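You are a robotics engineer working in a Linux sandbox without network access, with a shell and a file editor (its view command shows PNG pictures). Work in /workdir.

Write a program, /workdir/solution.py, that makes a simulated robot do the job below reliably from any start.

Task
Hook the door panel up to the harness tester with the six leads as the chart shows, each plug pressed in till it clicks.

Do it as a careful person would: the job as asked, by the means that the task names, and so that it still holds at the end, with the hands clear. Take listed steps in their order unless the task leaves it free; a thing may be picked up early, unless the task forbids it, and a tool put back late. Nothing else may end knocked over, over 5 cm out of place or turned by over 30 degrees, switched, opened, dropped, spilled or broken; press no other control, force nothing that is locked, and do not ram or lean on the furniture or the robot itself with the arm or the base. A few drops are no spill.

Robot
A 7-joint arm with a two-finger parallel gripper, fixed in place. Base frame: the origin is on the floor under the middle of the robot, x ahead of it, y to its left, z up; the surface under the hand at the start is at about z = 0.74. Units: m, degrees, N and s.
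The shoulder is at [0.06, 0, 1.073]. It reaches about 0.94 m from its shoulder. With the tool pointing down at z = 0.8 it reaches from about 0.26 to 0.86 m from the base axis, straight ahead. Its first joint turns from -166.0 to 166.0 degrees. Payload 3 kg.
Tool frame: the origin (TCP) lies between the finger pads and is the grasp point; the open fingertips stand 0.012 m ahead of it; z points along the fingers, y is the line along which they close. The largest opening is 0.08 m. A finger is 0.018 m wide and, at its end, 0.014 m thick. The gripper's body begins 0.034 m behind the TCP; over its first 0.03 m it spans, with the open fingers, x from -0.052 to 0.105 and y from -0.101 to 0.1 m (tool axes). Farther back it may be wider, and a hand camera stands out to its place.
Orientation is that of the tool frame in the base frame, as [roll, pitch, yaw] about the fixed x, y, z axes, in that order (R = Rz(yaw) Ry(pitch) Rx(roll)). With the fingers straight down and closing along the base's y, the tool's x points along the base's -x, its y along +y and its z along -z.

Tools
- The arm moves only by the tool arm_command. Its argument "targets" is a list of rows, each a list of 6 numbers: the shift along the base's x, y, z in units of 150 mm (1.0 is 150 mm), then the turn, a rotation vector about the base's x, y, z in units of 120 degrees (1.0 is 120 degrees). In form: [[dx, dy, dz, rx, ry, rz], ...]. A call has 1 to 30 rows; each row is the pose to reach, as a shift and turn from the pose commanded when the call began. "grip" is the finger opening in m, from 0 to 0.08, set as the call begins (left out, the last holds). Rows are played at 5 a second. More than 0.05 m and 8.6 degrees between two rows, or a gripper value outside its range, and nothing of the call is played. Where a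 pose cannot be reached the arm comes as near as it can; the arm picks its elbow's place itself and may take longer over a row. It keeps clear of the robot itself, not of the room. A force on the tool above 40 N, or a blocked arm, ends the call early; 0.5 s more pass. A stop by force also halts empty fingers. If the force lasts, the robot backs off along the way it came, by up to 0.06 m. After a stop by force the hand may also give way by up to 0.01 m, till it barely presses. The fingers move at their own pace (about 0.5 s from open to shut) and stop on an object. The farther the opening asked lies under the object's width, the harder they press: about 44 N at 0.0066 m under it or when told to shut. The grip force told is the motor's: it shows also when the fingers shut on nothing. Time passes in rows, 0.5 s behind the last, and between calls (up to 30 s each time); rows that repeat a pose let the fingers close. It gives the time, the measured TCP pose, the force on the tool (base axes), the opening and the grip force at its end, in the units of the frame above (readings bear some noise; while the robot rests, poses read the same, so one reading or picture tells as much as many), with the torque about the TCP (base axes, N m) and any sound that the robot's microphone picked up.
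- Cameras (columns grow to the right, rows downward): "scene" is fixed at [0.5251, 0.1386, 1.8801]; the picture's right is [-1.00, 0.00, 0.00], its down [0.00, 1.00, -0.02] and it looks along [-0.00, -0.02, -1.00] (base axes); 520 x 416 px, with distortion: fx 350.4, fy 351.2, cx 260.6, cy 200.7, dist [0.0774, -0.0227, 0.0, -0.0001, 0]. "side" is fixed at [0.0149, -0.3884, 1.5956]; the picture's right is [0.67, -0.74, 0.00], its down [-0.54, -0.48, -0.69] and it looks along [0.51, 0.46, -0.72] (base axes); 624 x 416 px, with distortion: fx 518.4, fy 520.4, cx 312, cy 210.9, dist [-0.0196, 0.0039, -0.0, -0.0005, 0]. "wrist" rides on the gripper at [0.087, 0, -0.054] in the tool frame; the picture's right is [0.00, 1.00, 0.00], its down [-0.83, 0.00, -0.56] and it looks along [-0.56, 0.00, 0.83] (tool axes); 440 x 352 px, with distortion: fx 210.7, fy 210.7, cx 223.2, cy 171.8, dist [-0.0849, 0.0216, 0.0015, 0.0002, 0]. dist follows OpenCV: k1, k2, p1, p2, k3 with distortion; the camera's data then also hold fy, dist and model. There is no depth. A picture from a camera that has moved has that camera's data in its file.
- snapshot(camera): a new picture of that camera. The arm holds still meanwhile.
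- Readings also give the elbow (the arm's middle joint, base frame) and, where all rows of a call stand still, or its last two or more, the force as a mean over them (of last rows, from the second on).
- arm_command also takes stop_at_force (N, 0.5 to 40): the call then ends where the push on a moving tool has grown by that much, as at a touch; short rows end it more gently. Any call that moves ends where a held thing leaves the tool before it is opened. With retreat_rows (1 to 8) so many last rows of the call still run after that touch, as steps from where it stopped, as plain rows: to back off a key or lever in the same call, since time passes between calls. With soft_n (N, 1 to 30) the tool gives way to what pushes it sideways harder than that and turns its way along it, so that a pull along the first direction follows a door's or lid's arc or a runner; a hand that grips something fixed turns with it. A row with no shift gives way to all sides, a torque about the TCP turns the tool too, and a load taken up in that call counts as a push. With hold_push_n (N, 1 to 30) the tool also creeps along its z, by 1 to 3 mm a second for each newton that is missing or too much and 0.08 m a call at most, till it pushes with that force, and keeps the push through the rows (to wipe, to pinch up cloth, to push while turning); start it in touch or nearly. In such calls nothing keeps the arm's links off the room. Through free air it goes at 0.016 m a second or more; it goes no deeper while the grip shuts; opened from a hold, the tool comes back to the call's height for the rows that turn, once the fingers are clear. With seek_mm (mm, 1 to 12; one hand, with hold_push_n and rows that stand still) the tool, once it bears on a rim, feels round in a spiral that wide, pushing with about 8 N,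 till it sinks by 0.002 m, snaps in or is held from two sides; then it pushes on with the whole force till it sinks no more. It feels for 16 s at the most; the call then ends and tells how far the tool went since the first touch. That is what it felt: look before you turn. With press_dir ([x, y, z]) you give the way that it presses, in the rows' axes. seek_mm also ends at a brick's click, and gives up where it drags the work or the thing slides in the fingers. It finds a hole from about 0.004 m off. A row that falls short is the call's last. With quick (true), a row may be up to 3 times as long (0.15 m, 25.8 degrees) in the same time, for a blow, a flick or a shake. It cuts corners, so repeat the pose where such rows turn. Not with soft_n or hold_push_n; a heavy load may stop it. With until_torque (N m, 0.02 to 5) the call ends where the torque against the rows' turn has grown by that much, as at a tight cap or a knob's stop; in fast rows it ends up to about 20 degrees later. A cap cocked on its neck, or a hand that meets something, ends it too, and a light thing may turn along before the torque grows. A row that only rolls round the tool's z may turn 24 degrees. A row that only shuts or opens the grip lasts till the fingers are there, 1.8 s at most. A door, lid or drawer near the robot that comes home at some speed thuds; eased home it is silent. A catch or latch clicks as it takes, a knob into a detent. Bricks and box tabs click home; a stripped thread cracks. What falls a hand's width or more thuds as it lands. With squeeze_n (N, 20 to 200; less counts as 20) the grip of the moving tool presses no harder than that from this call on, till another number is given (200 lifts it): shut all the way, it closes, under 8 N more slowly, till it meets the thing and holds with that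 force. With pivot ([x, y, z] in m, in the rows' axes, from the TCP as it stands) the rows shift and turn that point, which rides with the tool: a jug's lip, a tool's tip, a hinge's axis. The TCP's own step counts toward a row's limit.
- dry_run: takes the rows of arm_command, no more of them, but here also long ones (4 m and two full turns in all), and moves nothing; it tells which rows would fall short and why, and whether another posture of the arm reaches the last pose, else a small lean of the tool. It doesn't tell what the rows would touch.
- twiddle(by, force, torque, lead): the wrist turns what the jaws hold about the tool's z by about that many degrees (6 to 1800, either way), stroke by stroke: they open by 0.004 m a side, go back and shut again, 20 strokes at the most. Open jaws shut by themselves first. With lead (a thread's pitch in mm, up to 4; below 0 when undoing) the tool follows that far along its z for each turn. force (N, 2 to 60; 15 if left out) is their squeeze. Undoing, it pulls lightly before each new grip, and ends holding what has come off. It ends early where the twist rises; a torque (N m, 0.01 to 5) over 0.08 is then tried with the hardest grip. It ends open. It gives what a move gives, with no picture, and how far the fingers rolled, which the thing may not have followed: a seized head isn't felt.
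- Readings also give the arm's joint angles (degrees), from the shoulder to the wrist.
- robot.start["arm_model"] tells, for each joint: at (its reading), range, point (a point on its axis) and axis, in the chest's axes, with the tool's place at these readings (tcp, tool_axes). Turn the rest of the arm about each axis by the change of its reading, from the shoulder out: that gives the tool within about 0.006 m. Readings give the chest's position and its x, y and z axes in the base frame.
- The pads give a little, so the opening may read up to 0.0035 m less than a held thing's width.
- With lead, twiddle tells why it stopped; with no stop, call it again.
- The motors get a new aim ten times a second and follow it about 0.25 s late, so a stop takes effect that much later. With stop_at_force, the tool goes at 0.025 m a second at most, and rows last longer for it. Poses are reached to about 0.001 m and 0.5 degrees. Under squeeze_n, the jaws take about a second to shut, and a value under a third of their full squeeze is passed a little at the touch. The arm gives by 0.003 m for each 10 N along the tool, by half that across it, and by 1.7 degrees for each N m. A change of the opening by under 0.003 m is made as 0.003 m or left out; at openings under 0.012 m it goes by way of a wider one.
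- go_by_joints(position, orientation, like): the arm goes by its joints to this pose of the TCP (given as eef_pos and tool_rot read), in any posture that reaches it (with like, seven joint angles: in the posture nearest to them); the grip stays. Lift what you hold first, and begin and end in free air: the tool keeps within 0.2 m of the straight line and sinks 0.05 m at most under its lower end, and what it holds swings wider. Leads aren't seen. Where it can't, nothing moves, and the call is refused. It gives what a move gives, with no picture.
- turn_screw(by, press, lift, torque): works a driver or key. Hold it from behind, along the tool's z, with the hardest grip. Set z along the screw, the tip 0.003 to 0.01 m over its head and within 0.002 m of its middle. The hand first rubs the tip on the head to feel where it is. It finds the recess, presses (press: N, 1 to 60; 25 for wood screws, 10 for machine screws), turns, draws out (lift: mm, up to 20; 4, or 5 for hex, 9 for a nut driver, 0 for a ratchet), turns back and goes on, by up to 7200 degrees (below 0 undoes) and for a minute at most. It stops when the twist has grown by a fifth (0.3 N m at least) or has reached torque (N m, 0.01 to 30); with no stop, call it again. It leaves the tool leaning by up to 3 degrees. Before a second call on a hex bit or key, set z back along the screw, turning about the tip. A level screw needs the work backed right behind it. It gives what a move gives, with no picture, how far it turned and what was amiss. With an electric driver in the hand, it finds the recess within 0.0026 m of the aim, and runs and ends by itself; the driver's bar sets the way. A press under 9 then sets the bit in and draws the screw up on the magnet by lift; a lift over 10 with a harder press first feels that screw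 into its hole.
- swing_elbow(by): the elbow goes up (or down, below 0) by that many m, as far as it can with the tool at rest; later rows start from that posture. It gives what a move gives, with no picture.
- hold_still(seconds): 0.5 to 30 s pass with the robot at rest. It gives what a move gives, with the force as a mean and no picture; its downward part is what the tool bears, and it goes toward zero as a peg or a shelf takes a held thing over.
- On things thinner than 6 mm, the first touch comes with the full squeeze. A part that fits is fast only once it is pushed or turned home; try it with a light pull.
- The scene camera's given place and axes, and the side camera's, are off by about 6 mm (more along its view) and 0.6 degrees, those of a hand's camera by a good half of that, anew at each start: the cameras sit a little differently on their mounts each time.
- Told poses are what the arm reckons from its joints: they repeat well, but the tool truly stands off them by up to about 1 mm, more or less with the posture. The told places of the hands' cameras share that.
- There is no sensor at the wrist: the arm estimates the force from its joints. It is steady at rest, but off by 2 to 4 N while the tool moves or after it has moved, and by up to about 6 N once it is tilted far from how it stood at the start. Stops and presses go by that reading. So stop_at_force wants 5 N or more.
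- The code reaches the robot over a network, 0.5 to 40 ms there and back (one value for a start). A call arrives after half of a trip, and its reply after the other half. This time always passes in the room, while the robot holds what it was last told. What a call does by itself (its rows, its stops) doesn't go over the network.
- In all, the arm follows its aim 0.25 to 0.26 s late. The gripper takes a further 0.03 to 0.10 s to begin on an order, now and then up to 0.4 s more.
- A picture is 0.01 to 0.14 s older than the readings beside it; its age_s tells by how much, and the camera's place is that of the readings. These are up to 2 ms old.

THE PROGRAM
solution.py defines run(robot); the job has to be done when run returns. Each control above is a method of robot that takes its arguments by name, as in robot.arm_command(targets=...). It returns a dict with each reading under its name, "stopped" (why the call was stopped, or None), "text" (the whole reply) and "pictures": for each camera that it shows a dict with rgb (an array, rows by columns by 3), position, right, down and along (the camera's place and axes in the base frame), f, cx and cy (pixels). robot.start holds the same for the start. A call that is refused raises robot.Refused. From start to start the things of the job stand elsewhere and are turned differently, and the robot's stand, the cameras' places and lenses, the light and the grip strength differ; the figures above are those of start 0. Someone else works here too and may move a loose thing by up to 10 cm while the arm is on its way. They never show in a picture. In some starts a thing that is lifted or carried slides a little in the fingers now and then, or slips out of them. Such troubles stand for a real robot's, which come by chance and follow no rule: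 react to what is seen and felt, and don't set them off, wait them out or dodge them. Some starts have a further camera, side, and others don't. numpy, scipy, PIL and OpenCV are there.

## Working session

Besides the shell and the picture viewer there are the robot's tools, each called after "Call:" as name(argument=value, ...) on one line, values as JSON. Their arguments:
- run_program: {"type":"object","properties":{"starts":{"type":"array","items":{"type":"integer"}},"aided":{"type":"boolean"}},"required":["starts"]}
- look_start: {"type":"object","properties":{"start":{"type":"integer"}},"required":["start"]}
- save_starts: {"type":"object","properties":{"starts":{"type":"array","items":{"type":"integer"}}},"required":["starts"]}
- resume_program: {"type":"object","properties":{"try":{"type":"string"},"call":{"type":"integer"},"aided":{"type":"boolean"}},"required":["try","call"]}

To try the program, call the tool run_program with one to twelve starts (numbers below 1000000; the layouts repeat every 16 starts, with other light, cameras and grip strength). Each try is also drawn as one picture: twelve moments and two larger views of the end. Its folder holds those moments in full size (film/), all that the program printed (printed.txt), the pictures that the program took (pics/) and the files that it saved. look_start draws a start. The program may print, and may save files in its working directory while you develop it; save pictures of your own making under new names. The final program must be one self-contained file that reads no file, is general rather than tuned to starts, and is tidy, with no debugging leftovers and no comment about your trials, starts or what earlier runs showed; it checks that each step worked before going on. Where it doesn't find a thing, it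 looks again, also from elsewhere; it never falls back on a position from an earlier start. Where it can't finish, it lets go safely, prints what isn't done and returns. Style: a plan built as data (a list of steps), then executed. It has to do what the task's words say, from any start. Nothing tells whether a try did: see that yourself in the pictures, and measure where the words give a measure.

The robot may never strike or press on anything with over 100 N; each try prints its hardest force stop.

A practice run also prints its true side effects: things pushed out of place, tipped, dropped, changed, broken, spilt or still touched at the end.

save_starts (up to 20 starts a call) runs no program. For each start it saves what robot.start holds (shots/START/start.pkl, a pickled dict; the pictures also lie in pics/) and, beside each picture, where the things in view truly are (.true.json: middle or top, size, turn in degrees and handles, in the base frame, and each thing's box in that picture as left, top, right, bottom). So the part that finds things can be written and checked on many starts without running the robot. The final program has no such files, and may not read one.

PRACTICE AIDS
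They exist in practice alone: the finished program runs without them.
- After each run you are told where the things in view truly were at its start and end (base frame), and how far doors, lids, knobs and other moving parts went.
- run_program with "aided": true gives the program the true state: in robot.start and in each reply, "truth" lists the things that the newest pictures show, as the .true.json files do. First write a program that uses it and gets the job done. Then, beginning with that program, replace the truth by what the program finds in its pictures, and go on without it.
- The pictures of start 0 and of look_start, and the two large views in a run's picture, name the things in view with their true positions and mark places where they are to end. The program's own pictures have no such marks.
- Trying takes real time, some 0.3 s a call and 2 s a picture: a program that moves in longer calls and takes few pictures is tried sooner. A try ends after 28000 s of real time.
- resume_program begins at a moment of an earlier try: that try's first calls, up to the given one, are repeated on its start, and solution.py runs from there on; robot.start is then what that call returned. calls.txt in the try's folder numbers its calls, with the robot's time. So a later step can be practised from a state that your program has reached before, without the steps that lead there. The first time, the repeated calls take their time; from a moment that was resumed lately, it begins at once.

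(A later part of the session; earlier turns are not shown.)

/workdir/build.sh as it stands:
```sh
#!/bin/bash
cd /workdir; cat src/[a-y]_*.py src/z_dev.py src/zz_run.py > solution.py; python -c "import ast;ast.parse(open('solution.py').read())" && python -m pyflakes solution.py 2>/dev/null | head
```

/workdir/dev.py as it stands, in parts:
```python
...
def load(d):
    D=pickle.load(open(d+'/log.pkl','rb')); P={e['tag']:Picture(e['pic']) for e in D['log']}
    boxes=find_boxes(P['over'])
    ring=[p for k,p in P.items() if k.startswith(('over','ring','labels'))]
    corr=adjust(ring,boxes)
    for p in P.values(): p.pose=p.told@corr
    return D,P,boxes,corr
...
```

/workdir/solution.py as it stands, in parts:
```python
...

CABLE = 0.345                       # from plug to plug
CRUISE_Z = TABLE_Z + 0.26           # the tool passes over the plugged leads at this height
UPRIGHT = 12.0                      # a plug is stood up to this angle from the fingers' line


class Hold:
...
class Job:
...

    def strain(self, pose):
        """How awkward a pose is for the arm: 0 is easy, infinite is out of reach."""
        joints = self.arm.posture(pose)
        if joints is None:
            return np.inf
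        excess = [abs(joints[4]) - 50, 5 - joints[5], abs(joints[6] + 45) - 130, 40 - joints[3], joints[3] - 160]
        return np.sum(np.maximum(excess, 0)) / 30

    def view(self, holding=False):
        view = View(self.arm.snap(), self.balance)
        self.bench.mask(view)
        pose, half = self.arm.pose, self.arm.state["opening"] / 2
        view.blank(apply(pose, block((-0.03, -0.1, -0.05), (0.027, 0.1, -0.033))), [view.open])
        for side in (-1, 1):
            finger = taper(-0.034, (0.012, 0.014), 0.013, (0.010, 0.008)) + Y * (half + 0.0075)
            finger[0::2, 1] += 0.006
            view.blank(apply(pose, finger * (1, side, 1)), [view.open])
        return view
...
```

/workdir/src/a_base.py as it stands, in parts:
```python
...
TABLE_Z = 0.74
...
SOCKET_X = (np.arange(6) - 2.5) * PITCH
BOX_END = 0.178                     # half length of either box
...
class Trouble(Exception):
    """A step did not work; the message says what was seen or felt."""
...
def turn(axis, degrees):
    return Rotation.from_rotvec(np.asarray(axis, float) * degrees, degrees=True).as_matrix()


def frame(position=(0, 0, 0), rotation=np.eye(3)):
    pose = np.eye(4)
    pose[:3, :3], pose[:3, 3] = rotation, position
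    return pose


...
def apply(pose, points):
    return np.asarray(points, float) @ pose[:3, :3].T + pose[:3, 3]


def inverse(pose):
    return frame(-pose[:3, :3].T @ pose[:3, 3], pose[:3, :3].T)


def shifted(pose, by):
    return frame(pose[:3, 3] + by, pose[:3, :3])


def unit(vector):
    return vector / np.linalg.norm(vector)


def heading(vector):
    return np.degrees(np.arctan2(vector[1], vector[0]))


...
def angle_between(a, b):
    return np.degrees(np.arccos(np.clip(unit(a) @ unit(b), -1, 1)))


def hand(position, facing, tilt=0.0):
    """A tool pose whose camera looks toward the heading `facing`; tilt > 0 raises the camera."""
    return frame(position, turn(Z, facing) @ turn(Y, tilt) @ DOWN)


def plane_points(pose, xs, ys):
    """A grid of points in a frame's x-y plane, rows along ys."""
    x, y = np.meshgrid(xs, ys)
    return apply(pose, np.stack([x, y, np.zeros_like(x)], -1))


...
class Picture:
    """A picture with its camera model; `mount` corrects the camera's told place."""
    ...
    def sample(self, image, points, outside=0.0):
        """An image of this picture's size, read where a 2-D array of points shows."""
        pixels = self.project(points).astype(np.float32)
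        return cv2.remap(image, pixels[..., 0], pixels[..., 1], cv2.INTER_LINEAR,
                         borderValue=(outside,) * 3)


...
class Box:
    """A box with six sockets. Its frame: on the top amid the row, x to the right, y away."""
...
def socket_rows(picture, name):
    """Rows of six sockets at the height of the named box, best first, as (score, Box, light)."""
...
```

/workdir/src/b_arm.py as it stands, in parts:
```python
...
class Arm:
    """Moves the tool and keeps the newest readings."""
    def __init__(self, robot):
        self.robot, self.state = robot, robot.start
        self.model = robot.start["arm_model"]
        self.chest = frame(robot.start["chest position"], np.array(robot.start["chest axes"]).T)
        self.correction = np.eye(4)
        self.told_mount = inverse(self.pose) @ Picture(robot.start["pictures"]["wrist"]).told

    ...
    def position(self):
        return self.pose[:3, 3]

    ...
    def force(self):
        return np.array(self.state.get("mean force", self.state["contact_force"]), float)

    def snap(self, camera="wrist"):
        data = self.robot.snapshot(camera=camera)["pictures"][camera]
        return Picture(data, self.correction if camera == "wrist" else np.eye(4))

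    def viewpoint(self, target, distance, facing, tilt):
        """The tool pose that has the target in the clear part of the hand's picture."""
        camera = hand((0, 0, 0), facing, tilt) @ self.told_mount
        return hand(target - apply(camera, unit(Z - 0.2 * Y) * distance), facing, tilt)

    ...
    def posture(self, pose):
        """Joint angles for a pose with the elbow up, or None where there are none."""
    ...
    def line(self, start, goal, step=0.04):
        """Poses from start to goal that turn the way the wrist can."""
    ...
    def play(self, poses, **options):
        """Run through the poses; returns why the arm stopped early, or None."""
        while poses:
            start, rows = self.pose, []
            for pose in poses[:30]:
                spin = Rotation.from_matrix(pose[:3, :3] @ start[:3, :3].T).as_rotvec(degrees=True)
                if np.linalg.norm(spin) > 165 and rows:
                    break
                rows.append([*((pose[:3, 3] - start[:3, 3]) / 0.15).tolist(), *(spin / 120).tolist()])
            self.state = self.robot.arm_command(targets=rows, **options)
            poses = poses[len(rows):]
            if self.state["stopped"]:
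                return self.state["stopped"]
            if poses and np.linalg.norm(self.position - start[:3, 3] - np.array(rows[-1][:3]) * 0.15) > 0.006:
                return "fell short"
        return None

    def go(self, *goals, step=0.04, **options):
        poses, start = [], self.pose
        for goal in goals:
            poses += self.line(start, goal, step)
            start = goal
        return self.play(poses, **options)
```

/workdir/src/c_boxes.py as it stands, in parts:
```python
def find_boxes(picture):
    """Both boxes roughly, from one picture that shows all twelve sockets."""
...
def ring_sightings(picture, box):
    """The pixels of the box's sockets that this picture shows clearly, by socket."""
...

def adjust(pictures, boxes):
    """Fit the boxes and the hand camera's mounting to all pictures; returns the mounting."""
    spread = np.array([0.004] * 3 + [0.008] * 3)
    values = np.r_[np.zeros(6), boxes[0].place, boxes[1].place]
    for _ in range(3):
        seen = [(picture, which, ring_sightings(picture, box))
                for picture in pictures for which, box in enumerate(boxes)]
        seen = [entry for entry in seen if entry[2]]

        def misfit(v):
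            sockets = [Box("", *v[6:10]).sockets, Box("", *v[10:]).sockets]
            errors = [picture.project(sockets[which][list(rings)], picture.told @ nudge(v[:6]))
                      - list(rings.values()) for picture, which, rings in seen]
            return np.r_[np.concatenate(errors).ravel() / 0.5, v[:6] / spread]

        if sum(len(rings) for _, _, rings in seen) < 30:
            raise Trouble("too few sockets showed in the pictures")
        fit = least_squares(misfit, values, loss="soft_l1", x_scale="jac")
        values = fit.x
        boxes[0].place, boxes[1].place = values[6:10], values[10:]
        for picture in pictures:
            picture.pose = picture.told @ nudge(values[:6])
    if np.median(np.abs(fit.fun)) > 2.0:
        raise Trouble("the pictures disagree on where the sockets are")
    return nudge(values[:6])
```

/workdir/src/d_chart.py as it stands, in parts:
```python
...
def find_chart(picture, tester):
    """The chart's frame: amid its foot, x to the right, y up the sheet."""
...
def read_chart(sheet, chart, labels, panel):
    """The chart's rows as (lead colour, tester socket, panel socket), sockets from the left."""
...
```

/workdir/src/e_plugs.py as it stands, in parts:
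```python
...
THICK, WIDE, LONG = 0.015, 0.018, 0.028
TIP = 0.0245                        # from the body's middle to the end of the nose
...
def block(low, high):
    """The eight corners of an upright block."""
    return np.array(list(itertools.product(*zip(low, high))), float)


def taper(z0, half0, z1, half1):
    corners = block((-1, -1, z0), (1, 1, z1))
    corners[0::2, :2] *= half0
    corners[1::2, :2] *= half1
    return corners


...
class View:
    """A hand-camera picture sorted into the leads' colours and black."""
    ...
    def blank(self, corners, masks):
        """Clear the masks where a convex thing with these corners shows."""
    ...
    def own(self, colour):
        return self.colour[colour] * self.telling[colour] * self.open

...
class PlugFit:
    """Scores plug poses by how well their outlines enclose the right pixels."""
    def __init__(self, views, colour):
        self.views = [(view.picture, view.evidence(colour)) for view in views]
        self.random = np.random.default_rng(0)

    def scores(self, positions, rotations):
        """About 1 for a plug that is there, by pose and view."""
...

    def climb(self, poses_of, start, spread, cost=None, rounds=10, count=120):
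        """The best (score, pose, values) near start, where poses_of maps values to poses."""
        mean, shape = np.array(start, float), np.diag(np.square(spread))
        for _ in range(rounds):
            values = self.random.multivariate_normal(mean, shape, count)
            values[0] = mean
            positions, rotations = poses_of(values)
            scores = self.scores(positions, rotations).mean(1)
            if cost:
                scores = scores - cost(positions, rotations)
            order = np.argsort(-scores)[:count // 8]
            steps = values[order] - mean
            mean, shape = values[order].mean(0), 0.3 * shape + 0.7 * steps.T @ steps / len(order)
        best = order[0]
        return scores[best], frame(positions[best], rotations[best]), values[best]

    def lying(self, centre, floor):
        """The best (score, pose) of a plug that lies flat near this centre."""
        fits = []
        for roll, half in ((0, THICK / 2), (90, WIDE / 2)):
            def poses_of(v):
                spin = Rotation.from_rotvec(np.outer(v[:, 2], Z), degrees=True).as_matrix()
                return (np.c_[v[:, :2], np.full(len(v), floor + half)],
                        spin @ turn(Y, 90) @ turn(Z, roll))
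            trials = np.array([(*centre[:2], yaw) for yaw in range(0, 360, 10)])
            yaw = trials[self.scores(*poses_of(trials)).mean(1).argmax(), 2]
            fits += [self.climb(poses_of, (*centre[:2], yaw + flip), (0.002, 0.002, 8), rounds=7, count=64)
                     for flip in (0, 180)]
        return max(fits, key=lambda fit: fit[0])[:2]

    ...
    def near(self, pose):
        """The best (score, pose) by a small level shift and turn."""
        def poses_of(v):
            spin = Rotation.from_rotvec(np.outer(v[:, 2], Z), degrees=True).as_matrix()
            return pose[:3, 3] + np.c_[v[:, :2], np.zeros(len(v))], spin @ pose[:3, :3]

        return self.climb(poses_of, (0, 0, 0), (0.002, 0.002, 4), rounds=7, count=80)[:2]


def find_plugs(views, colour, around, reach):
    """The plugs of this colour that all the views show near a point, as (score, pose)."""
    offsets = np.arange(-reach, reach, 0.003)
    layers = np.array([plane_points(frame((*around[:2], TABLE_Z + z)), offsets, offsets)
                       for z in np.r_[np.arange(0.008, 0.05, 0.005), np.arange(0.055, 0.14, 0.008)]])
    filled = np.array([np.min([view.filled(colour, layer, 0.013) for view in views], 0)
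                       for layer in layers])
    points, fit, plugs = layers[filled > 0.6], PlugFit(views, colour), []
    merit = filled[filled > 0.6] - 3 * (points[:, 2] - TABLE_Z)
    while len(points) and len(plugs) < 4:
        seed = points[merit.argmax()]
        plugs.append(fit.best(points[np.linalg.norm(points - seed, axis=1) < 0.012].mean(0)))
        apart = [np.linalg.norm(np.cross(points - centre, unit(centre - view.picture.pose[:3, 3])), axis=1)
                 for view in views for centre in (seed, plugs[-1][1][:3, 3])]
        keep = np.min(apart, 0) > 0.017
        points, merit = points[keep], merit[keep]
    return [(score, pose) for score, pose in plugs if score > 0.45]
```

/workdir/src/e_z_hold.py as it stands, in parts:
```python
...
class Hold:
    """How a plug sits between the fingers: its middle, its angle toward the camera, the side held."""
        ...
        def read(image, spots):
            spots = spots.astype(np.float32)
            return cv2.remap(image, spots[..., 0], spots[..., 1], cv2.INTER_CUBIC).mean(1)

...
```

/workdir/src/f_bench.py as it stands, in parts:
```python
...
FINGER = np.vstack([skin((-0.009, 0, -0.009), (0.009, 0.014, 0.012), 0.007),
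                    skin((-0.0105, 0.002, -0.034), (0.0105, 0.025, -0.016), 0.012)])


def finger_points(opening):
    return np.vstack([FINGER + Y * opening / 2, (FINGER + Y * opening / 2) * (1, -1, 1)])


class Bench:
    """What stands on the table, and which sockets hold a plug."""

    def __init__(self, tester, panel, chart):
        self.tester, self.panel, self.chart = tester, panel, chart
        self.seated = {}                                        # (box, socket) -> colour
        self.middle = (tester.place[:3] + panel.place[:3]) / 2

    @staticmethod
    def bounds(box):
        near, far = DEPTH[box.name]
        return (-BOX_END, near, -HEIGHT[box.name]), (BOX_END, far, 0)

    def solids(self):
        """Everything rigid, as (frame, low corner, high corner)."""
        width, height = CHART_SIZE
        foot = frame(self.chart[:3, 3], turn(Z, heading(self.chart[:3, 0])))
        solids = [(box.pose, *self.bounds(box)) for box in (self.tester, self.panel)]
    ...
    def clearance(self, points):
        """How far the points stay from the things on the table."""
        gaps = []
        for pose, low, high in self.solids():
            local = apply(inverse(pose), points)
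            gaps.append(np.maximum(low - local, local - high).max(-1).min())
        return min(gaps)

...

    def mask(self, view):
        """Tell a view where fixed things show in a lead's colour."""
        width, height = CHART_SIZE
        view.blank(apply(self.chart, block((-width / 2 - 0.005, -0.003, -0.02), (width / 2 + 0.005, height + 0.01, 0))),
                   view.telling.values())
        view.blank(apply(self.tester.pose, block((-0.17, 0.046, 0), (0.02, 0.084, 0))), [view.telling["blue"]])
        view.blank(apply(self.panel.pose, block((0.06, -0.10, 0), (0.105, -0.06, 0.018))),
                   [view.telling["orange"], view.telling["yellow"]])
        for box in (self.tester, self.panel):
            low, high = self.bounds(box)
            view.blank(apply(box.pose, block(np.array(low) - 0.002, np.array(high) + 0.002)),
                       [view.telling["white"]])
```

```bash
cd /workdir && python - <<'E'
s=open('src/e_plugs.py').read()
old=s[s.index('    def climb(self, poses_of'):s.index('    def lying(self')]
new='''    def climb(self, poses_of, start, spread, cost=None, rounds=10, count=120):
        """The best (score, pose) near start, where poses_of maps values to poses."""
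        def merit(values):
            poses = poses_of(values)
            return self.scores(*poses).mean(1) - (cost(*poses) if cost else 0)

        best = climb(merit, start, spread, rounds, count, count // 8)[None]
        return merit(best)[0], frame(*(part[0] for part in poses_of(best)))

'''
s=s.replace(old,new).replace("        self.random = np.random.default_rng(0)\n","")
s=s.replace("return max(fits, key=lambda fit: fit[0])[:2]","return max(fits, key=lambda fit: fit[0])").replace("rounds=7, count=80)[:2]","rounds=7, count=80)")
s=s.replace("    return [(score, pose) for score, pose in plugs if score > 0.45]","    return sorted((plug for plug in plugs if plug[0] > 0.45), key=lambda plug: -plug[0])")
open('src/e_plugs.py','w').write(s)

s=open('src/b_arm.py').read()
s=s.replace('''        self.correction = np.eye(4)
''','''        self.correction, self.clicked = np.eye(4), False
''')
s=s.replace('''    @staticmethod
    def parts(pose):''','''    def strain(self, pose):
        """How awkward a pose is for the arm: 0 is easy, infinite is out of reach."""
        joints = self.posture(pose)
        if joints is None:
            return np.inf
        excess = [abs(joints[4]) - 50, 5 - joints[5], abs(joints[6] + 45) - 130, 40 - joints[3], joints[3] - 160]
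        return np.sum(np.maximum(excess, 0)) / 30

    def at_height(self, pose, z):
        """The pose at another height, drawn in where the arm is too short for it."""
        pose = shifted(pose, Z * (z - pose[2, 3]))
        arm = apply(pose, Z * -0.21) - apply(self.chest, self.model["point"][1])
        level = arm * (1, 1, 0)
        return shifted(pose, -unit(level) * max(np.linalg.norm(level) - np.sqrt(0.775 ** 2 - arm[2] ** 2), 0))

    @staticmethod
    def parts(pose):''')
s=s.replace('''            poses = poses[len(rows):]
''','''            self.clicked |= any(word in str(self.state.get("heard")) for word in ("snap", "click"))
            poses = poses[len(rows):]
''')
s+='''
    def ease(self):
        """Take the load off a tool that presses down."""
        if self.force[2] > 6:
            self.play([shifted(self.pose, Z * 0.0003 * self.force[2])] * 2)

    def raise_elbow(self):
        if abs(self.state["joint angles"][2]) > 25:
            self.state = self.robot.swing_elbow(by=0.15)
'''
open('src/b_arm.py','w').write(s)

s=open('src/c_boxes.py').read()
s=s.replace('''def adjust(pictures, boxes):''','''def socket_offset(picture, box, index):
    """How far a socket lies from where it is thought to be, by the rings in one picture."""
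    rings = ring_sightings(picture, box)
    if not rings:
        return np.zeros(3)
    eye, rays = picture.pose[:3, 3], picture.rays(list(rings.values()))
    offsets = eye + rays * (box.place[2] - eye[2]) / rays[:, 2:] - box.sockets[list(rings)]
    weights = (np.linalg.norm(offsets, axis=1) < 0.003) / (1 + np.abs(np.array(list(rings)) - index)) ** 2
    return weights @ offsets / (weights.sum() + 0.02)


def adjust(pictures, boxes):''')
open('src/c_boxes.py','w').write(s)

s=open('src/f_bench.py').read()
s=s.replace('''        self.middle = (tester.place[:3] + panel.place[:3]) / 2
''','''        self.top = shifted(panel.pose, Z * (TABLE_Z - panel.place[2]))      # the table, in the panel's axes
        self.spots = plane_points(self.top, np.arange(-0.55, 0.55, 0.004), np.arange(-0.2, 0.36, 0.004))
        self.litter = {}                                        # colour -> the spots its lead covers
''')
s=s.replace('''    def mask(self, view):''','''    def among_cables(self, pose):
        """Whether the open fingers reach down between the plugged leads."""
        x, y, z = apply(inverse(self.top) @ pose, finger_points(0.08)).T
        return bool(self.seated) and np.any((np.abs(x) < BOX_END + 0.02) & (np.abs(y - 0.05) < 0.15) & (z < 0.2))

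    def note_litter(self, views):
        """Update where the leads lie on the table."""
        spots = self.spots + Z * 0.005
        seen = np.min([view.picture.sample(view.open, spots) for view in views], 0) > 0.9
        for colour in views[0].colour:
            covered = np.min([view.picture.sample(cv2.dilate(view.own(colour), np.ones((3, 3))), spots)
                              for view in views], 0)
            self.litter[colour] = np.where(seen, covered, self.litter.get(colour, 0))

    def clear_place(self, places, ignored):
        """The best of some (cost, place on the table) by how near other leads lie, as (cost, place)."""
        litter = sum(spots for colour, spots in self.litter.items() if colour not in ignored) + 0 * self.spots[..., 0]
        return min(((cost + 0.02 * np.sum(litter * np.exp(-np.sum((self.spots - place) ** 2, -1) / 0.04 ** 2))
                     + 20 * max(np.linalg.norm(place[:2]) - 0.74, 0.42 - np.linalg.norm(place[:2]), 0)
                     + 20 * max(0.07 - self.clearance(place[None] + Z * 0.003), 0), place)
                    for cost, place in places), key=lambda option: option[0])

    def tail_place(self, index, ignored):
        """Where the loose end of a lead that is in this panel socket can rest, as (cost, place)."""
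        places = [(abs(y - 0.03) * 3 + (TAIL_REACH - reach) * 5,
                   apply(self.top, (SOCKET_X[index] + np.sign(SOCKET_X[index]) * np.sqrt(reach ** 2 - y ** 2), y, 0)))
                  for y in np.arange(-0.06, 0.13, 0.015) for reach in TAIL_REACH - np.array([0, 0.025, 0.05])]
        return self.clear_place(places, ignored)

    def mask(self, view):''')
s=s.replace('''def finger_points(opening):''','''CABLE = 0.345                       # from plug to plug
TAIL_REACH = 0.245                  # how far from its socket a lead's other plug can lie


def finger_points(opening):''').replace("0.012)])\n\n\nCABLE","0.012)])\nCABLE")
s=s.replace("block((-0.17, 0.046, 0), (0.02, 0.084, 0))","block((-0.17, 0.048, 0), (0.02, 0.086, 0))")
open('src/f_bench.py','w').write(s)
E
cat > src/g_job.py <<'E'


# ---------------------------------------------------------------- the job

CRUISE_Z = TABLE_Z + 0.26           # the tool passes over the plugged leads at this height
HANG_Z = TABLE_Z + CABLE + 0.05     # a lead hangs clear of the table from this height
UPRIGHT = 12.0                      # a plug is stood up to this angle from the fingers' line
LIGHT_GRIP, FIRM_GRIP = 20, 200
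PUSH = 28


def cheapest(options, extra):
    """The best of some (cost, thing), where extra(thing) is a further cost that is slow to find."""
    best = (np.inf, None)
    for cost, thing in sorted(options, key=lambda option: option[0]):
        if cost >= best[0]:
            break
        best = min(best, (cost + extra(thing), thing), key=lambda option: option[0])
    return best[1]


class Job:
    def __init__(self, robot):
        self.robot, self.arm = robot, Arm(robot)
        self.bench = self.balance = self.wiring = self.hold = None
        self.last_seen = {}                                     # colour -> where a loose plug lay
        self.views = []                                         # the newest pair of views
        self.tried = []                                         # the grasps tried for this socket

    # ------------------------------------------------------------ moving and looking

    def move(self, *goals, **options):
        """A move through free air."""
        why = self.arm.go(*goals, **options)
        if why:
            raise Trouble(f"the arm stopped: {why}")
        if np.linalg.norm(self.arm.position - goals[-1][:3, 3]) > 0.006:
            raise Trouble("the arm fell short")

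    def creep(self, goal):
        """A slow move that ends at a touch."""
        self.arm.go(goal, stop_at_force=10)
        if np.linalg.norm(self.arm.position - goal[:3, 3]) > 0.004:
            raise Trouble("something was in the way")

    def travel(self, goal, **options):
        """Up, across and down to the goal with an empty hand."""
        start = self.arm.pose
        floor = max(start[2, 3], goal[2, 3])
        for z in (floor, max(floor, CRUISE_Z), max(floor, CRUISE_Z + 0.1)):
            above = [self.arm.at_height(pose, z) for pose in (start, goal)]
            if not self.bench or all(self.bench.room(pose, 0.08) > 0.015 and not self.bench.among_cables(pose)
                                     for pose in self.arm.line(*above)):
                break
        self.move(*above, goal, goal, **options)

    def view(self):
        view = View(self.arm.snap(), self.balance)
        self.bench.mask(view)
        pose, half = self.arm.pose, self.arm.state["opening"] / 2
        view.blank(apply(pose, block((-0.03, -0.1, -0.05), (0.027, 0.1, -0.033))), [view.open])
        for side in (-1, 1):
            finger = taper(-0.034, (0.012, 0.014), 0.013, (0.010, 0.008)) + Y * (half + 0.0075)
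            finger[0::2, 1] += 0.006
            view.blank(apply(pose, finger * (1, side, 1)), [view.open])
        return view

    def look_at(self, target, distance, turned=0):
        """Two views of a place on the table, from points well apart."""
        options = []
        for facing, tilt, further in itertools.product((0, -40, 40, 80, -80), (15, 0, -15), (0, 0.04, 0.08)):
            centre = self.arm.viewpoint(target, distance + further, heading(target) + facing, tilt)
            pair = [shifted(centre, centre[:3, 1] * side * 0.3 * distance) for side in (-1, 1)]
            options.append((abs(facing - turned) / 80 + (15 - tilt) / 40 + further * 12, pair))

        def extra(pair):
            free = all(self.bench.room(pose, 0.08) > 0.02 and not self.bench.among_cables(pose) for pose in pair)
            return sum(map(self.arm.strain, pair)) if free else np.inf

        pair = cheapest(options, extra)
        if pair is None:
            raise Trouble("there is no place to look from")
        self.views = []
        for pose in sorted(pair, key=lambda pose: np.linalg.norm(pose[:3, 3] - self.arm.position)):
            self.travel(pose, grip=0.08)
            self.views.append(self.view())
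        self.bench.note_litter(self.views)

    # ------------------------------------------------------------ getting to know the bench

    def rough_boxes(self):
        """Find both boxes: where the fixed cameras show a row of sockets, else all round."""
        places = [(box.place[:3], box.away) for name, data in self.robot.start["pictures"].items()
                  for score, box, _ in socket_rows(Picture(data), "tester")[:2] if score > 0.7]
        places = places[:2] + [(apply(frame(Z * TABLE_Z, turn(Z, a)), X * 0.58), a) for a in (0, 40, -40, 75, -75)]
        for place, away in places:
            self.travel(self.arm.viewpoint(place, 0.36, away, 15), grip=0.08)
            picture = self.arm.snap()
            boxes = find_boxes(picture)
            if boxes:
                return picture, boxes
        raise Trouble("the tester and the panel were not found")

    def survey(self):
        """Measure the boxes, the hand camera's mounting and the chart's place; read the chart."""
        overview, (tester, panel) = self.rough_boxes()
        gap, pictures = (tester.place[:3] + panel.place[:3]) / 2, [overview]
        for along, facing, tilt in ((0, 165, 12), (-0.03, 80, 0), (0, 0, 0), (0.03, -65, 22)):
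            self.travel(self.arm.viewpoint(gap + tester.pose[:3, 0] * along, 0.21, tester.away + facing, tilt))
            pictures.append(self.arm.snap())
        self.travel(self.arm.viewpoint(apply(panel.pose, Y * -0.03), 0.2, panel.away, 20))
        labels = self.arm.snap()
        self.arm.correction = adjust(pictures + [labels], (tester, panel))
        paper = labels.sample(labels.rgb, plane_points(panel.pose, np.arange(-0.16, 0.16, 0.001),
                                                       np.arange(-0.04, -0.027, 0.001))).reshape(-1, 3)
        white = paper[paper.sum(1) > np.percentile(paper.sum(1), 70)].mean(0)
        self.balance = white.mean() / white
        for along in (0, -0.1, 0.1):
            self.travel(self.arm.viewpoint(apply(tester.pose, (along, 0.23, 0.1)), 0.34, tester.away, -25))
            try:
                sheet = self.arm.snap()
                chart = find_chart(sheet, tester)
                self.wiring = read_chart(sheet, chart, labels, panel)
                self.bench = Bench(tester, panel, chart)
                return
            except Trouble as trouble:
                print(f"{trouble}; looking from elsewhere")
        raise Trouble("the chart could not be read")

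    def sockets_of(self, colour):
        return [(box, index) for (box, index), other in self.bench.seated.items() if other == colour]

    def loose_plugs(self, colour, around, reach):
        """The unplugged plugs of this colour in the newest views."""
        seated = [box.sockets[index] + Z * LONG / 2 for box, index in self.sockets_of(colour)]
        plugs = [pose for _, pose in find_plugs(self.views, colour, around, reach)
                 if all(np.linalg.norm(pose[:3, 3] - place) > 0.025 for place in seated)][:2 - len(seated)]
        if plugs:
            self.last_seen[colour] = np.mean([pose[:3, 3] for pose in plugs
                                              if np.linalg.norm((pose - plugs[0])[:3, 3]) < 0.12], 0)
        return plugs

    def scan_table(self):
        """Note where the leads lie."""
        for side in (1, -1):
            place = apply(self.bench.top, (0.3 * side, 0.07, 0))
            self.look_at(place, 0.36)
            for colour, _, _ in self.wiring:
                if colour not in self.last_seen:
                    self.loose_plugs(colour, place, 0.27)

    def locate(self, colour):
        """Look for the loose plugs of a lead: where they were, then all over the table."""
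        places = [apply(self.bench.top, (x, y, 0)) for x, y in
                  ((-0.3, 0.07), (0.3, 0.07), (0, 0.03), (-0.45, 0), (0.45, 0), (-0.25, 0.2), (0.25, 0.2))]
        if colour in self.last_seen:
            places.sort(key=lambda place: np.linalg.norm(place - self.last_seen[colour]))
            places.insert(0, None)
        for place in places:
            try:
                if place is not None:
                    self.look_at(place, 0.36)
                    if not self.loose_plugs(colour, place, 0.27):
                        continue
                for _ in range(2):
                    place = self.last_seen[colour]
                    self.look_at(place, 0.23, (0, 40, -40)[len(self.tried) % 3])
                    plugs = self.loose_plugs(colour, place, 0.15)
                    if not plugs or np.linalg.norm(self.last_seen[colour] - place) < 0.06:
                        break
                if plugs:
                    return plugs
            except Trouble as trouble:
                print(f"{trouble}; looking from elsewhere")
        raise Trouble(f"no loose {colour} plug was found")

    # ------------------------------------------------------------ picking a plug up

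    def grasps(self, plug, narrow_cost):
        """Ways to take a plug, as (cost, (tool pose, hold, opening, plug))."""
        clutter = [(view.picture, view.clutter()) for view in self.views]
        for wide, flip, angle, roll, skew in itertools.product(
                (True, False), (0, 180), range(-90, 91, 10), (0, -12, 12, -22, 22, -34, 34), (0, -14, 14)):
            hold = Hold((0.002 * np.sign(angle), 0, 0.004) + turn(Y, angle)[:, 2] * 0.003, angle, wide)
            pose = (plug @ frame(rotation=turn(Z, flip + roll)) @ inverse(hold.pose)
                    @ frame(rotation=turn(Z, skew)))
            lean = angle_between(pose[:3, 2], -Z)
            if lean > 42:
                continue
            opening = hold.width + 0.009 + 0.0002 * abs(roll) + 0.0004 * abs(skew)
            fingers = apply(pose, finger_points(opening))
            rise = max(TABLE_Z + 0.003 - fingers[:, 2].min(), 0)
            pose = shifted(pose, Z * rise)
            hold.middle = apply(inverse(pose), plug[:3, 3]) * (1, 0, 1)
            low = fingers[fingers[:, 2] + rise < TABLE_Z + 0.017][None] + Z * rise
            crowd = np.min([picture.sample(mask, low) for picture, mask in clutter], 0).sum() if low.size else 0
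            again = sum(np.exp(-np.linalg.norm((pose - other)[:3, 3]) / 0.02 - np.linalg.norm((pose - other)[:3, :3]))
                        for other in self.tried)
            cost = (max(abs(angle) - 15, 0) / 50 + (abs(roll) / 20) ** 2 + abs(skew) / 14 + lean / 150
                    + 0.3 * (angle < 0) + crowd / 8 + rise * 60 + 1.5 * again + narrow_cost * (not wide))
            yield cost, (pose, hold, opening, plug)

    def best_grasp(self, plugs, box, index):
        def extra(grasp):
            pose, _, opening, _ = grasp
            hover = shifted(pose, pose[:3, 2] * -0.05)
            room = min(self.bench.room(pose, opening), self.bench.room(hover, opening))
            if room < 0.004:
                return np.inf
            return max(0.01 - room, 0) * 50 + max(self.arm.strain(pose), self.arm.strain(hover))

        narrow = self.insertion(Hold((-0.005, 0, 0.012), UPRIGHT, False), box, index, box.place[:3])
        grasp = cheapest([option for plug in plugs for option in self.grasps(plug, 4.0 * (narrow is None))], extra)
        if grasp is None:
            raise Trouble("the hand has no room to take the plug")
        return grasp

    def close_on(self, hold):
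        self.arm.play([self.arm.pose], grip=0.0, squeeze_n=LIGHT_GRIP)
        width = self.arm.state["opening"]
        if not THICK - 0.002 < width < WIDE + 0.0012:
            raise Trouble(f"the fingers closed to {width:.4f} m, which is no plug")
        self.hold = Hold(hold.middle, hold.angle, width > (THICK + WIDE) / 2 - 0.0003)

    def pick(self, colour, box, index):
        pose, hold, opening, plug = self.best_grasp(self.locate(colour), box, index)
        self.tried.append(pose)
        self.travel(shifted(pose, pose[:3, 2] * -0.05), grip=opening)
        score, seen = PlugFit([self.view()], colour).near(plug)
        if score < 0.3 or np.linalg.norm((seen - plug)[:3, 3]) > 0.007:
            raise Trouble("the plug is no longer where it lay")
        pose = seen @ inverse(plug) @ pose
        self.move(shifted(pose, pose[:3, 2] * -0.025))
        self.creep(pose)
        self.close_on(hold)
        self.move(shifted(self.arm.pose, Z * 0.06), step=0.02)
        self.measure(colour)

    def measure(self, colour):
        """See how the plug sits in the fingers; returns the picture."""
        if not THICK - 0.002 < self.arm.state["opening"] < WIDE + 0.0012:
            raise Trouble("the plug has slipped out")
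        picture, old = self.arm.snap(), self.hold
        match, self.hold = fit_hold(picture, self.arm.pose, colour, self.balance, old, (0.0025, 7))
        wide_match, slid = fit_hold(picture, self.arm.pose, colour, self.balance, old, (0.005, 30))
        if wide_match > match + 0.05:
            self.hold = slid
        return picture

    # ------------------------------------------------------------ standing a plug up

    def walls(self):
        """Top edges to lever a plug's nose against, as (point, outward direction)."""
        for box, y in ((self.bench.tester, 0.06), (self.bench.tester, 0.03), (self.bench.tester, 0.0),
                       (self.bench.panel, -0.035)):
            for side in (-1, 1):
                yield apply(box.pose, (side * BOX_END, y, 0)), box.pose[:3, 0] * side

    def levering(self, edge, outward, lean, skew):
        """Tool poses that swing the held plug into line by leaning its nose on a wall, and the new hold."""
        hold, sign = self.hold, np.sign(self.hold.angle)
        axis = hold.pose[:3, 2]
        lever = (hold.tip - Z * 0.003) @ axis + 0.005
        pivot = hold.tip - axis * lever
        outward = turn(Z, skew) @ outward
        half, across = (0.0035, 0.005) if hold.wide else (0.005, 0.0035)
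        edge = edge + outward * across * abs(np.tan(np.radians(skew)))
        lean = min(lean, abs(hold.angle) - UPRIGHT)
        slants = np.linspace(abs(hold.angle) - lean, UPRIGHT, int((abs(hold.angle) - lean - UPRIGHT) / 4) + 2)
        stages = [(slant, lean) for slant in slants] + [(UPRIGHT, a) for a in np.linspace(lean, 0, int(lean / 4) + 2)]
        poses = []
        for (slant, tilt), depth in zip(stages, np.linspace(0.011, 0.007, len(stages))):
            sin, cos = np.sin(np.radians(slant)), np.cos(np.radians(slant))
            place = edge + outward * (lever * sin + half * cos) + Z * (lever * cos - depth)
            poses.append(hand(place, heading(outward * sign), -sign * tilt) @ frame(-pivot))
        after = Hold(pivot + turn(Y, sign * UPRIGHT)[:, 2] * (lever - TIP), sign * UPRIGHT, hold.wide)
        return [shifted(poses[0], outward * 0.006)] + poses, after, outward

    def stand_up(self, colour):
        """Turn the held plug until it points along the fingers."""
        anchor, options = self.anchor(colour), []
        for (edge, outward), lean, skew in itertools.product(self.walls(), (24, 16, 8, 0), (0, -25, 25)):
            if anchor is None or np.linalg.norm(edge - anchor) < CABLE - 0.085:
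                cost = np.linalg.norm(edge - self.arm.position) * 5 + (24 - lean) / 40 + abs(skew) / 50
                options.append((cost, self.levering(edge, outward, lean, skew)))

        def extra(option):
            poses = option[0]
            if min(self.bench.room(pose, self.hold.width) for pose in poses[::3] + poses[-1:]) < 0.003:
                return np.inf
            return max(self.arm.strain(poses[0]), self.arm.strain(poses[-1]))

        best = cheapest(options, extra)
        if best is None:
            raise Trouble("there is no wall to stand the plug up against")
        poses, after, outward = best
        self.carry(colour, shifted(poses[0], Z * 0.03 + outward * 0.008), TABLE_Z + 0.15)
        self.creep(poses[0])
        self.move(*poses[1:], squeeze_n=LIGHT_GRIP)
        self.hold = after
        self.move(shifted(self.arm.pose, outward * 0.004), shifted(self.arm.pose, outward * 0.015 + Z * 0.04), step=0.02)
        self.measure(colour)

    # ------------------------------------------------------------ carrying a lead

    def anchor(self, colour):
        """Where the lead leaves its plugged end, if it has one."""
        return next((box.sockets[index] + Z * 0.035 for box, index in self.sockets_of(colour)), None)

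    def carry(self, colour, goal, z):
        """Take the held plug over to a goal at about this height, as far as its lead allows."""
        start, anchor = self.arm.pose, self.anchor(colour)
        for z in (max(z, goal[2, 3]), max(CRUISE_Z, goal[2, 3])):
            across = [self.arm.at_height(start, z)]
            across += self.arm.line(across[0], self.arm.at_height(goal, z), 0.025)
            if min(self.bench.room(pose, WIDE) for pose in across) > 0.01:
                break
        if anchor is not None:
            for pose in across:
                apart = np.linalg.norm((pose[:3, 3] - anchor)[:2])
                top = anchor[2] + np.sqrt(max((CABLE - 0.09) ** 2 - apart ** 2, 0))
                pose[2, 3] = min(z, max(top, min(start[2, 3], goal[2, 3])))
        self.move(*across, goal, step=0.03)

    def lay_tail(self, place, goal):
        """Lift a free lead clear, lay its hanging end at a place, and come down to the goal."""
        start = self.arm.pose
        over = frame(place, goal[:3, :3])
        z = HANG_Z + 0.17 * (np.linalg.norm((start - over)[:2, 3]) > 0.25)
        self.move(self.arm.at_height(start, HANG_Z), self.arm.at_height(start, z), self.arm.at_height(over, z), step=0.03)
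        way = goal[:3, 3] - place
        level = unit(way * (1, 1, 0))
        arc = [shifted(over, radius * (level * np.cos(a) + Z * np.sin(a)))
               for a, radius in zip(np.linspace(np.pi / 2, np.arctan2(way[2], way @ level), 12),
                                    np.linspace(CABLE - 0.06, np.linalg.norm(way), 12))]
        self.move(*(self.arm.at_height(pose, pose[2, 3]) for pose in arc), goal, step=0.025)

    def put_down(self, colour):
        """Lay the held lead on a clear part of the table."""
        sockets = self.sockets_of(colour)
        if sockets:
            place = self.bench.tail_place(sockets[0][1], [colour])[1]
        else:
            places = [apply(self.bench.top, (x, y, 0)) for x in (-0.28, 0.28) for y in np.arange(-0.03, 0.13, 0.03)]
            place = self.bench.clear_place([(np.linalg.norm(p - self.arm.position), p) for p in places], [colour])[1]
        goal = hand(place + Z * 0.07, self.bench.panel.away)
        if sockets:
            self.carry(colour, goal, CRUISE_Z)
        else:
            self.lay_tail(place + unit(place - self.bench.top[:3, 3]) * 0.1, goal)
        self.last_seen[colour] = place
        self.arm.go(shifted(goal, Z * -0.03), stop_at_force=6)

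    def let_go(self):
        """Open the fingers and draw the hand up and away."""
        self.arm.ease()
        self.arm.play([self.arm.pose], grip=min(max(self.arm.state["opening"], THICK) + 0.012, 0.08))
        self.hold, pose = None, self.arm.pose
        if pose[2, 3] < CRUISE_Z:
            clear = shifted(pose, pose[:3, 2] * -0.04)
            self.arm.play(self.arm.line(pose, clear, 0.012)
                          + self.arm.line(clear, self.arm.at_height(clear, max(clear[2, 3], CRUISE_Z)), 0.03))

    # ------------------------------------------------------------ plugging in

    def insertion(self, hold, box, index, toward):
        """The tool pose with the plug's tip at the socket's mouth, or None where there is no room."""
        options = []
        for facing in box.away + np.array((0, 180) if hold.wide else (90, -90)):
            pose = hand(box.sockets[index], facing, -hold.angle) @ frame(-hold.tip)
            if self.bench.room(shifted(pose, -Z * 0.006), hold.width) > 0:
                tail = turn(Z, facing)[:, 0] * np.sign(hold.angle)
                swing = abs(self.arm.parts(pose)[1] - self.arm.parts(self.arm.pose)[1])
                options.append((swing / 200 - 0.3 * tail @ unit(toward - pose[:3, 3]), pose))
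        return cheapest(options, self.arm.strain)

    def rock(self, pivot):
        """Press on while tipping the plug to and fro, until it clicks."""
        for degrees in (0, 3, 3, -3, -3, -3, -3, 3, 3):
            if self.arm.clicked:
                return
            pose = self.arm.pose
            self.arm.play([pose @ frame(pivot) @ frame(rotation=turn(Y, degrees * share)) @ frame(-pivot)
                           for share in np.linspace(0.2, 1, 5)], hold_push_n=PUSH, press_dir=[0, 0, -1])

    def press_home(self, colour, box, index, toward):
        """From above the socket: aim, feel for the hole and press until the plug clicks."""
        self.arm.play([self.arm.pose] * 2, grip=0.0, squeeze_n=FIRM_GRIP)
        for _ in range(3):
            picture = self.measure(colour)
            pose = self.insertion(self.hold, box, index, toward)
            if pose is None or abs(self.hold.angle) > UPRIGHT + 18:
                raise Trouble("the plug has turned in the fingers")
            pose = shifted(pose, socket_offset(picture, box, index))
            self.move(shifted(pose, Z * 0.035), shifted(pose, Z * 0.02), step=0.015)
            self.arm.clicked = False
            self.arm.go(shifted(pose, Z * 0.002), stop_at_force=10)
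            self.arm.play([self.arm.pose] * 5, hold_push_n=PUSH, seek_mm=4, press_dir=[0, 0, -1])
            if pose[2, 3] - self.arm.position[2] > 0.003:
                self.rock(apply(self.hold.pose, Z * (TIP - 0.005)))
            if self.arm.clicked:
                self.bench.seated[box, index] = colour
                return
            self.arm.ease()
            self.move(shifted(self.arm.pose, Z * 0.015), shifted(pose, Z * 0.045), step=0.01)
        raise Trouble("the plug did not click")

    def plug_in(self, colour, box, index):
        self.arm.raise_elbow()
        self.pick(colour, box, index)
        toward = self.anchor(colour)
        if toward is None:
            toward = self.bench.tail_place(index, [colour])[1]
        for _ in range(3):
            if abs(self.hold.angle) > UPRIGHT + 10:
                self.stand_up(colour)
        pose = self.insertion(self.hold, box, index, toward)
        if pose is None or abs(self.hold.angle) > UPRIGHT + 18:
            raise Trouble("held like this, the plug cannot go into its socket")
        if self.sockets_of(colour):
            self.carry(colour, shifted(pose, Z * 0.045), CRUISE_Z - 0.02)
        else:
            self.last_seen[colour] = toward
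            self.lay_tail(toward + unit(toward - box.sockets[index]) * (0.02, 0.02, 0), shifted(pose, Z * 0.045))
        self.press_home(colour, box, index, toward)
        self.bench.litter.pop(colour, None)
        self.let_go()

    def recover(self, colour):
        """Get the hand empty and clear after a step that failed."""
        try:
            self.arm.ease()
            if self.hold and self.arm.state["opening"] > 0.002:
                self.put_down(colour)
        except Trouble as trouble:
            print(f"  while putting the lead down: {trouble}")
        self.let_go()

    def connect(self, colour, box, index):
        """Plug one end of a lead into a socket, trying afresh when a step fails."""
        self.tried = []
        for _ in range(6):
            try:
                return self.plug_in(colour, box, index)
            except Trouble as trouble:
                print(f"{colour} lead to {box.name} socket {index + 1}: {trouble}")
                self.recover(colour)
        raise Trouble("all tries failed")

    def lead_order(self):
        """Inner panel sockets before outer ones, and first where the loose end has most room."""
        halves = [sorted((row for row in self.wiring if SOCKET_X[row[2]] * side > 0),
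                         key=lambda row: abs(SOCKET_X[row[2]])) for side in (-1, 1)]

        def crowding(order):
            return sum(self.bench.tail_place(row[2], [done[0] for done in order[:count + 1]])[0]
                       for count, row in enumerate(order))

        return min((halves[0] + halves[1], halves[1] + halves[0]), key=crowding)
E
cat > src/z_dev.py <<'E'


# ======== dev tail ========
import pickle, time, traceback
LOG = []
class Spy:
    def __init__(s, robot): s._r = robot; s.start = robot.start; s.n = 0; s.truth = None; s.job = None; s.clock = 0; s.Refused = robot.Refused
    def __getattr__(s, name):
        f = getattr(s._r, name)
        def call(**kw):
            r = f(**kw); s.n += 1; s.clock = r.get('clock', s.clock)
            if r.get('truth'): s.truth = r['truth']
            stack = [x.name for x in traceback.extract_stack()[:-1] if x.name not in ('call', 'wrapped', 'go', 'play', 'move', 'snap', 'view', 'run', '<module>', '_run_code', '_run_module_as_main', 'connect', 'plug_in')][-3:]
            if name in ('arm_command', 'swing_elbow', 'go_by_joints'):
                F = np.linalg.norm(r['contact_force'])
                LOG.append(dict(kind='move', n=s.n, name=name, kw={k: v for k, v in kw.items() if k != 'targets'}, rows=len(kw.get('targets', [])), stack=stack, r={k: v for k, v in r.items() if k not in ('pictures', 'truth', 'text')}))
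                if r['stopped'] or r.get('heard') or F > 9:
                    note('   call', s.n, '/'.join(stack), 'F', np.round(r['contact_force']).astype(int).tolist(), (r['stopped'] or '')[:70], r.get('heard', ''), np.round(np.array(r.get('the tool went since the first touch', [])) * 1000, 1).tolist())
            if name == 'snapshot':
                a = s.job.arm
                p = dict(r['pictures'][kw['camera']]); p['rgb'] = np.asarray(p['rgb'], np.uint8)
                LOG.append(dict(kind='pic', n=s.n, cam=kw['camera'], pic=p, truth=r.get('truth'), pose=a.pose, opening=a.state['opening'], stack=stack))
            return r
        return call
NOTES = []
def note(*a):
    NOTES.append(' '.join(str(x) for x in a))
    with open('notes.txt', 'a') as f: f.write(NOTES[-1] + '\n')
def print(*a): note('!!', *a)
def wrap_method(name, after, before=None):
    f = getattr(Job, name)
    def wrapped(self, *a, **k):
        if before: before(self, *a, **k)
        r = f(self, *a, **k)
        if after: after(self, r, *a, **k)
        return r
    setattr(Job, name, wrapped)
def true_hold(job, colour):
    for t in job.robot.truth or []:
        if t['name'] == colour + ' plug':
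            c = apply(inverse(job.arm.pose), t['centre'])
            if np.linalg.norm(c) < 0.035: return c, t.get('tilt')
_fit_hold = fit_hold
FITS = []
def fit_hold(*a):
    r = _fit_hold(*a); FITS.append((r[0], r[1], a[4])); return r
def after_measure(job, pic, colour, *a, **k):
    h = job.hold; c = apply(h.pose, Z * 0.005); ax = job.arm.pose[:3, :3] @ h.pose[:3, 2]; g = FITS[-1][2]
    LOG.append(dict(kind='hold', n=job.robot.n, hold=(h.middle, h.angle, h.wide), guess=(g.middle, g.angle, g.wide), colour=colour))
    t = true_hold(job, colour)
    note('  hold@%d' % job.robot.n, '%s %.0f w%d' % (np.round(h.middle * 1000, 1).tolist(), h.angle, h.wide), 'guess %s %.0f' % (np.round(g.middle[[0, 2]] * 1000).tolist(), g.angle), 'match %.2f %.2f' % (FITS[-2][0], FITS[-1][0]),
         '| err %s tilt %.0f true %s' % (np.round((c - t[0]) * 1000, 1).tolist(), angle_between(ax, -Z), t[1]) if t else '')
wrap_method('measure', after_measure)
def after_grasp(job, r, plugs, *a, **k):
    pose, hold, opening, plug = r; P = inverse(job.bench.top) @ plug
    LOG.append(dict(kind='plugs', n=job.robot.n, plugs=plugs, chosen=plug, pose=pose))
    c = apply(plug, Z * 0.005); err = [c - t['centre'] for t in job.robot.truth or [] if t['name'].endswith('plug') and np.linalg.norm(c - t['centre']) < 0.02]
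    note('  grasp@%d' % job.robot.n, 'plug', np.round(P[:3, 3], 3).tolist(), 'r %.2f' % np.linalg.norm(plug[:2, 3]), 'head %.0f pitch %.0f xup %.2f' % (heading(P[:3, 2]), 90 - angle_between(plug[:3, 2], Z), abs(plug[2, 0])), '| ang %d w%d' % (hold.angle, hold.wide), 'lean %.0f open %.0f' % (angle_between(pose[:3, 2], -Z), opening * 1000), 'of', len(plugs), 'err', np.round(np.array(err[:1]) * 1000, 1).tolist())
wrap_method('best_grasp', after_grasp)
def dump_state(job, tag):
    b = job.bench
    LOG.append(dict(kind='state', n=job.robot.n, tag=tag, seated={(k[0].name, k[1]): v for k, v in b.seated.items()}, last_seen=dict(job.last_seen), litter={k: np.float16(v) for k, v in b.litter.items()}))
def before_plug(job, colour, box, index):
    dump_state(job, (colour, box.name, index))
    note('==', colour, box.name, index + 1, 'call', job.robot.n, 't %.0f' % job.robot.clock, 'q', np.round(job.arm.state['joint angles']).astype(int).tolist())
wrap_method('plug_in', None, before_plug)
def finish(job):
    b = job.bench
    pickle.dump(dict(log=LOG, corr=job.arm.correction, balance=job.balance, wiring=job.wiring, bench=b and (b.tester.place, b.panel.place, b.chart)), open('log.pkl', 'wb'))
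def restore(job, rundir, call):
    D = pickle.load(open('/workdir/runs/%s/log.pkl' % rundir, 'rb'))
    job.arm.correction, job.balance, job.wiring = D['corr'], D['balance'], D['wiring']
    b = job.bench = Bench(Box('tester', *D['bench'][0]), Box('panel', *D['bench'][1]), D['bench'][2])
    e = [e for e in D['log'] if e['kind'] == 'state' and e['n'] <= call][-1]
    b.seated = {(getattr(b, k[0]), k[1]): v for k, v in e['seated'].items()}
    job.last_seen = dict(e['last_seen']); b.litter = {k: np.float32(v) for k, v in e['litter'].items()}
    job.robot.n = call
E
cat > src/zz_run.py <<'E'
def run(robot):
    spy = Spy(robot); job = spy.job = Job(spy); t0 = time.process_time()
    try:
        job.survey(); job.scan_table()
        order = job.lead_order()
        note([r[0] for r in order], {k: np.round(apply(inverse(job.bench.top), v)[:2], 2).tolist() for k, v in job.last_seen.items()})
        for colour, t, p in order:
            try:
                job.connect(colour, job.bench.panel, p)
                job.connect(colour, job.bench.tester, t)
            except Trouble as trouble:
                note('!!!! gave up', colour, trouble)
        mid = (job.bench.tester.place[:3] + job.bench.panel.place[:3]) / 2
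        for x in (-0.08, 0.08): job.look_at(mid + job.bench.panel.pose[:3, 0] * x, 0.27)
    except Exception:
        note('!!!!', traceback.format_exc()[-900:])
    for cam in robot.start['pictures']: job.arm.snap(cam)
    note('END seated', len(job.bench.seated) if job.bench else 0, 't %.0f' % spy.clock, 'cpu %.0f' % (time.process_time() - t0))
    finish(job)
E
./build.sh; python - <<'E'
exec(open('/workdir/dev.py').read())
import traceback
class R: pass
r=R(); r.start=pickle.load(open('shots/10/start.pkl','rb')); job=Job(r)
D=pickle.load(open('runs/011_start10/log.pkl','rb'))
pics=[e for e in D['log'] if e['kind']=='pic']
boxes=(Box('tester',*D['bench'][0]),Box('panel',*D['bench'][1])); job.arm.correction=adjust([Picture(e['pic']) for e in pics[:6]],boxes)
job.bench=Bench(*boxes,D['bench'][2]); job.balance=D['balance']
job.wiring=[('yellow', 0, 2), ('red', 1, 0), ('white', 2, 4), ('blue', 3, 1), ('green', 4, 5), ('orange', 5, 3)]
def mk(e):
    job.arm.snap=lambda: Picture(e['pic'],job.arm.correction)
    job.arm.state=dict(job.arm.state,eef_pos=e['pose'][:3,3],tool_rot=Rotation.from_matrix(e['pose'][:3,:3]).as_euler('xyz',degrees=True),opening=e['opening'])
    return job.view()
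print([(e['n'],e['stack'][-3:]) for e in pics[6:14]])
for i in (7,9):
    job.views=[mk(pics[i]),mk(pics[i+1])]; t=time.time(); job.bench.note_litter(job.views); print(time.time()-t)
t=time.time(); print(job.lead_order(),time.time()-t)
for i in range(6): c,p=job.bench.tail_place(i,[]); print(i,c,apply(inverse(job.bench.top),p))
job.views=[mk(pics[11]),mk(pics[12])]
t=time.time(); plugs=job.loose_plugs('yellow',np.array([0.48,-0.21,0.74]),0.15); print(len(plugs),time.time()-t)
t=time.time(); g=job.best_grasp(plugs,job.bench.panel,2); print(g[1].__dict__,time.time()-t)
for b in boxes:
  print([job.insertion(Hold((-0.005, 0, 0.012), UPRIGHT, False), b, i, b.place[:3]) is not None for i in range(6)])
e=[e for e in pics if e['n']==70][0]; print(socket_offset(Picture(e['pic'],job.arm.correction),boxes[0],0), boxes[0].sockets[0])
cv2.imwrite('v/litter.png',cv2.resize(np.uint8(np.clip(sum(job.bench.litter.values()),0,1)*255)[::-1],None,fx=3,fy=3))
E
```

```text
[(15, ['run', 'survey', 'snap']), (17, ['look_at', 'view', 'snap']), (19, ['look_at', 'view', 'snap']), (21, ['look_at', 'view', 'snap']), (23, ['look_at', 'view', 'snap']), (25, ['look_at', 'view', 'snap']), (27, ['look_at', 'view', 'snap']), (29, ['pick', 'view', 'snap'])]
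0.023978471755981445
0.023930788040161133
[('orange', 5, 3), ('white', 2, 4), ('green', 4, 5), ('yellow', 0, 2), ('blue', 3, 1), ('red', 1, 0)] 0.4609963893890381
0 0.4030213607781944 [-0.385  0.     0.   ]
1 0.5628587200669011 [-0.2767  0.03    0.    ]
2 0.23540035770331835 [-0.2712  0.03    0.    ]
3 0.32216598442002553 [0.2416 0.12   0.    ]
4 0.3535535067031198 [0.2976 0.12   0.    ]
5 0.2715994807059578 [0.3614 0.105  0.    ]
2 0.4091148376464844
{'middle': array([0.0006, 0.    , 0.0124]), 'angle': 60, 'wide': True} 0.2613184452056885
[True, True, True, True, True, True]
[True, True, True, True, True, True]
[ 0.0003 -0.      0.    ] [0.6683 0.1859 0.7993]
```

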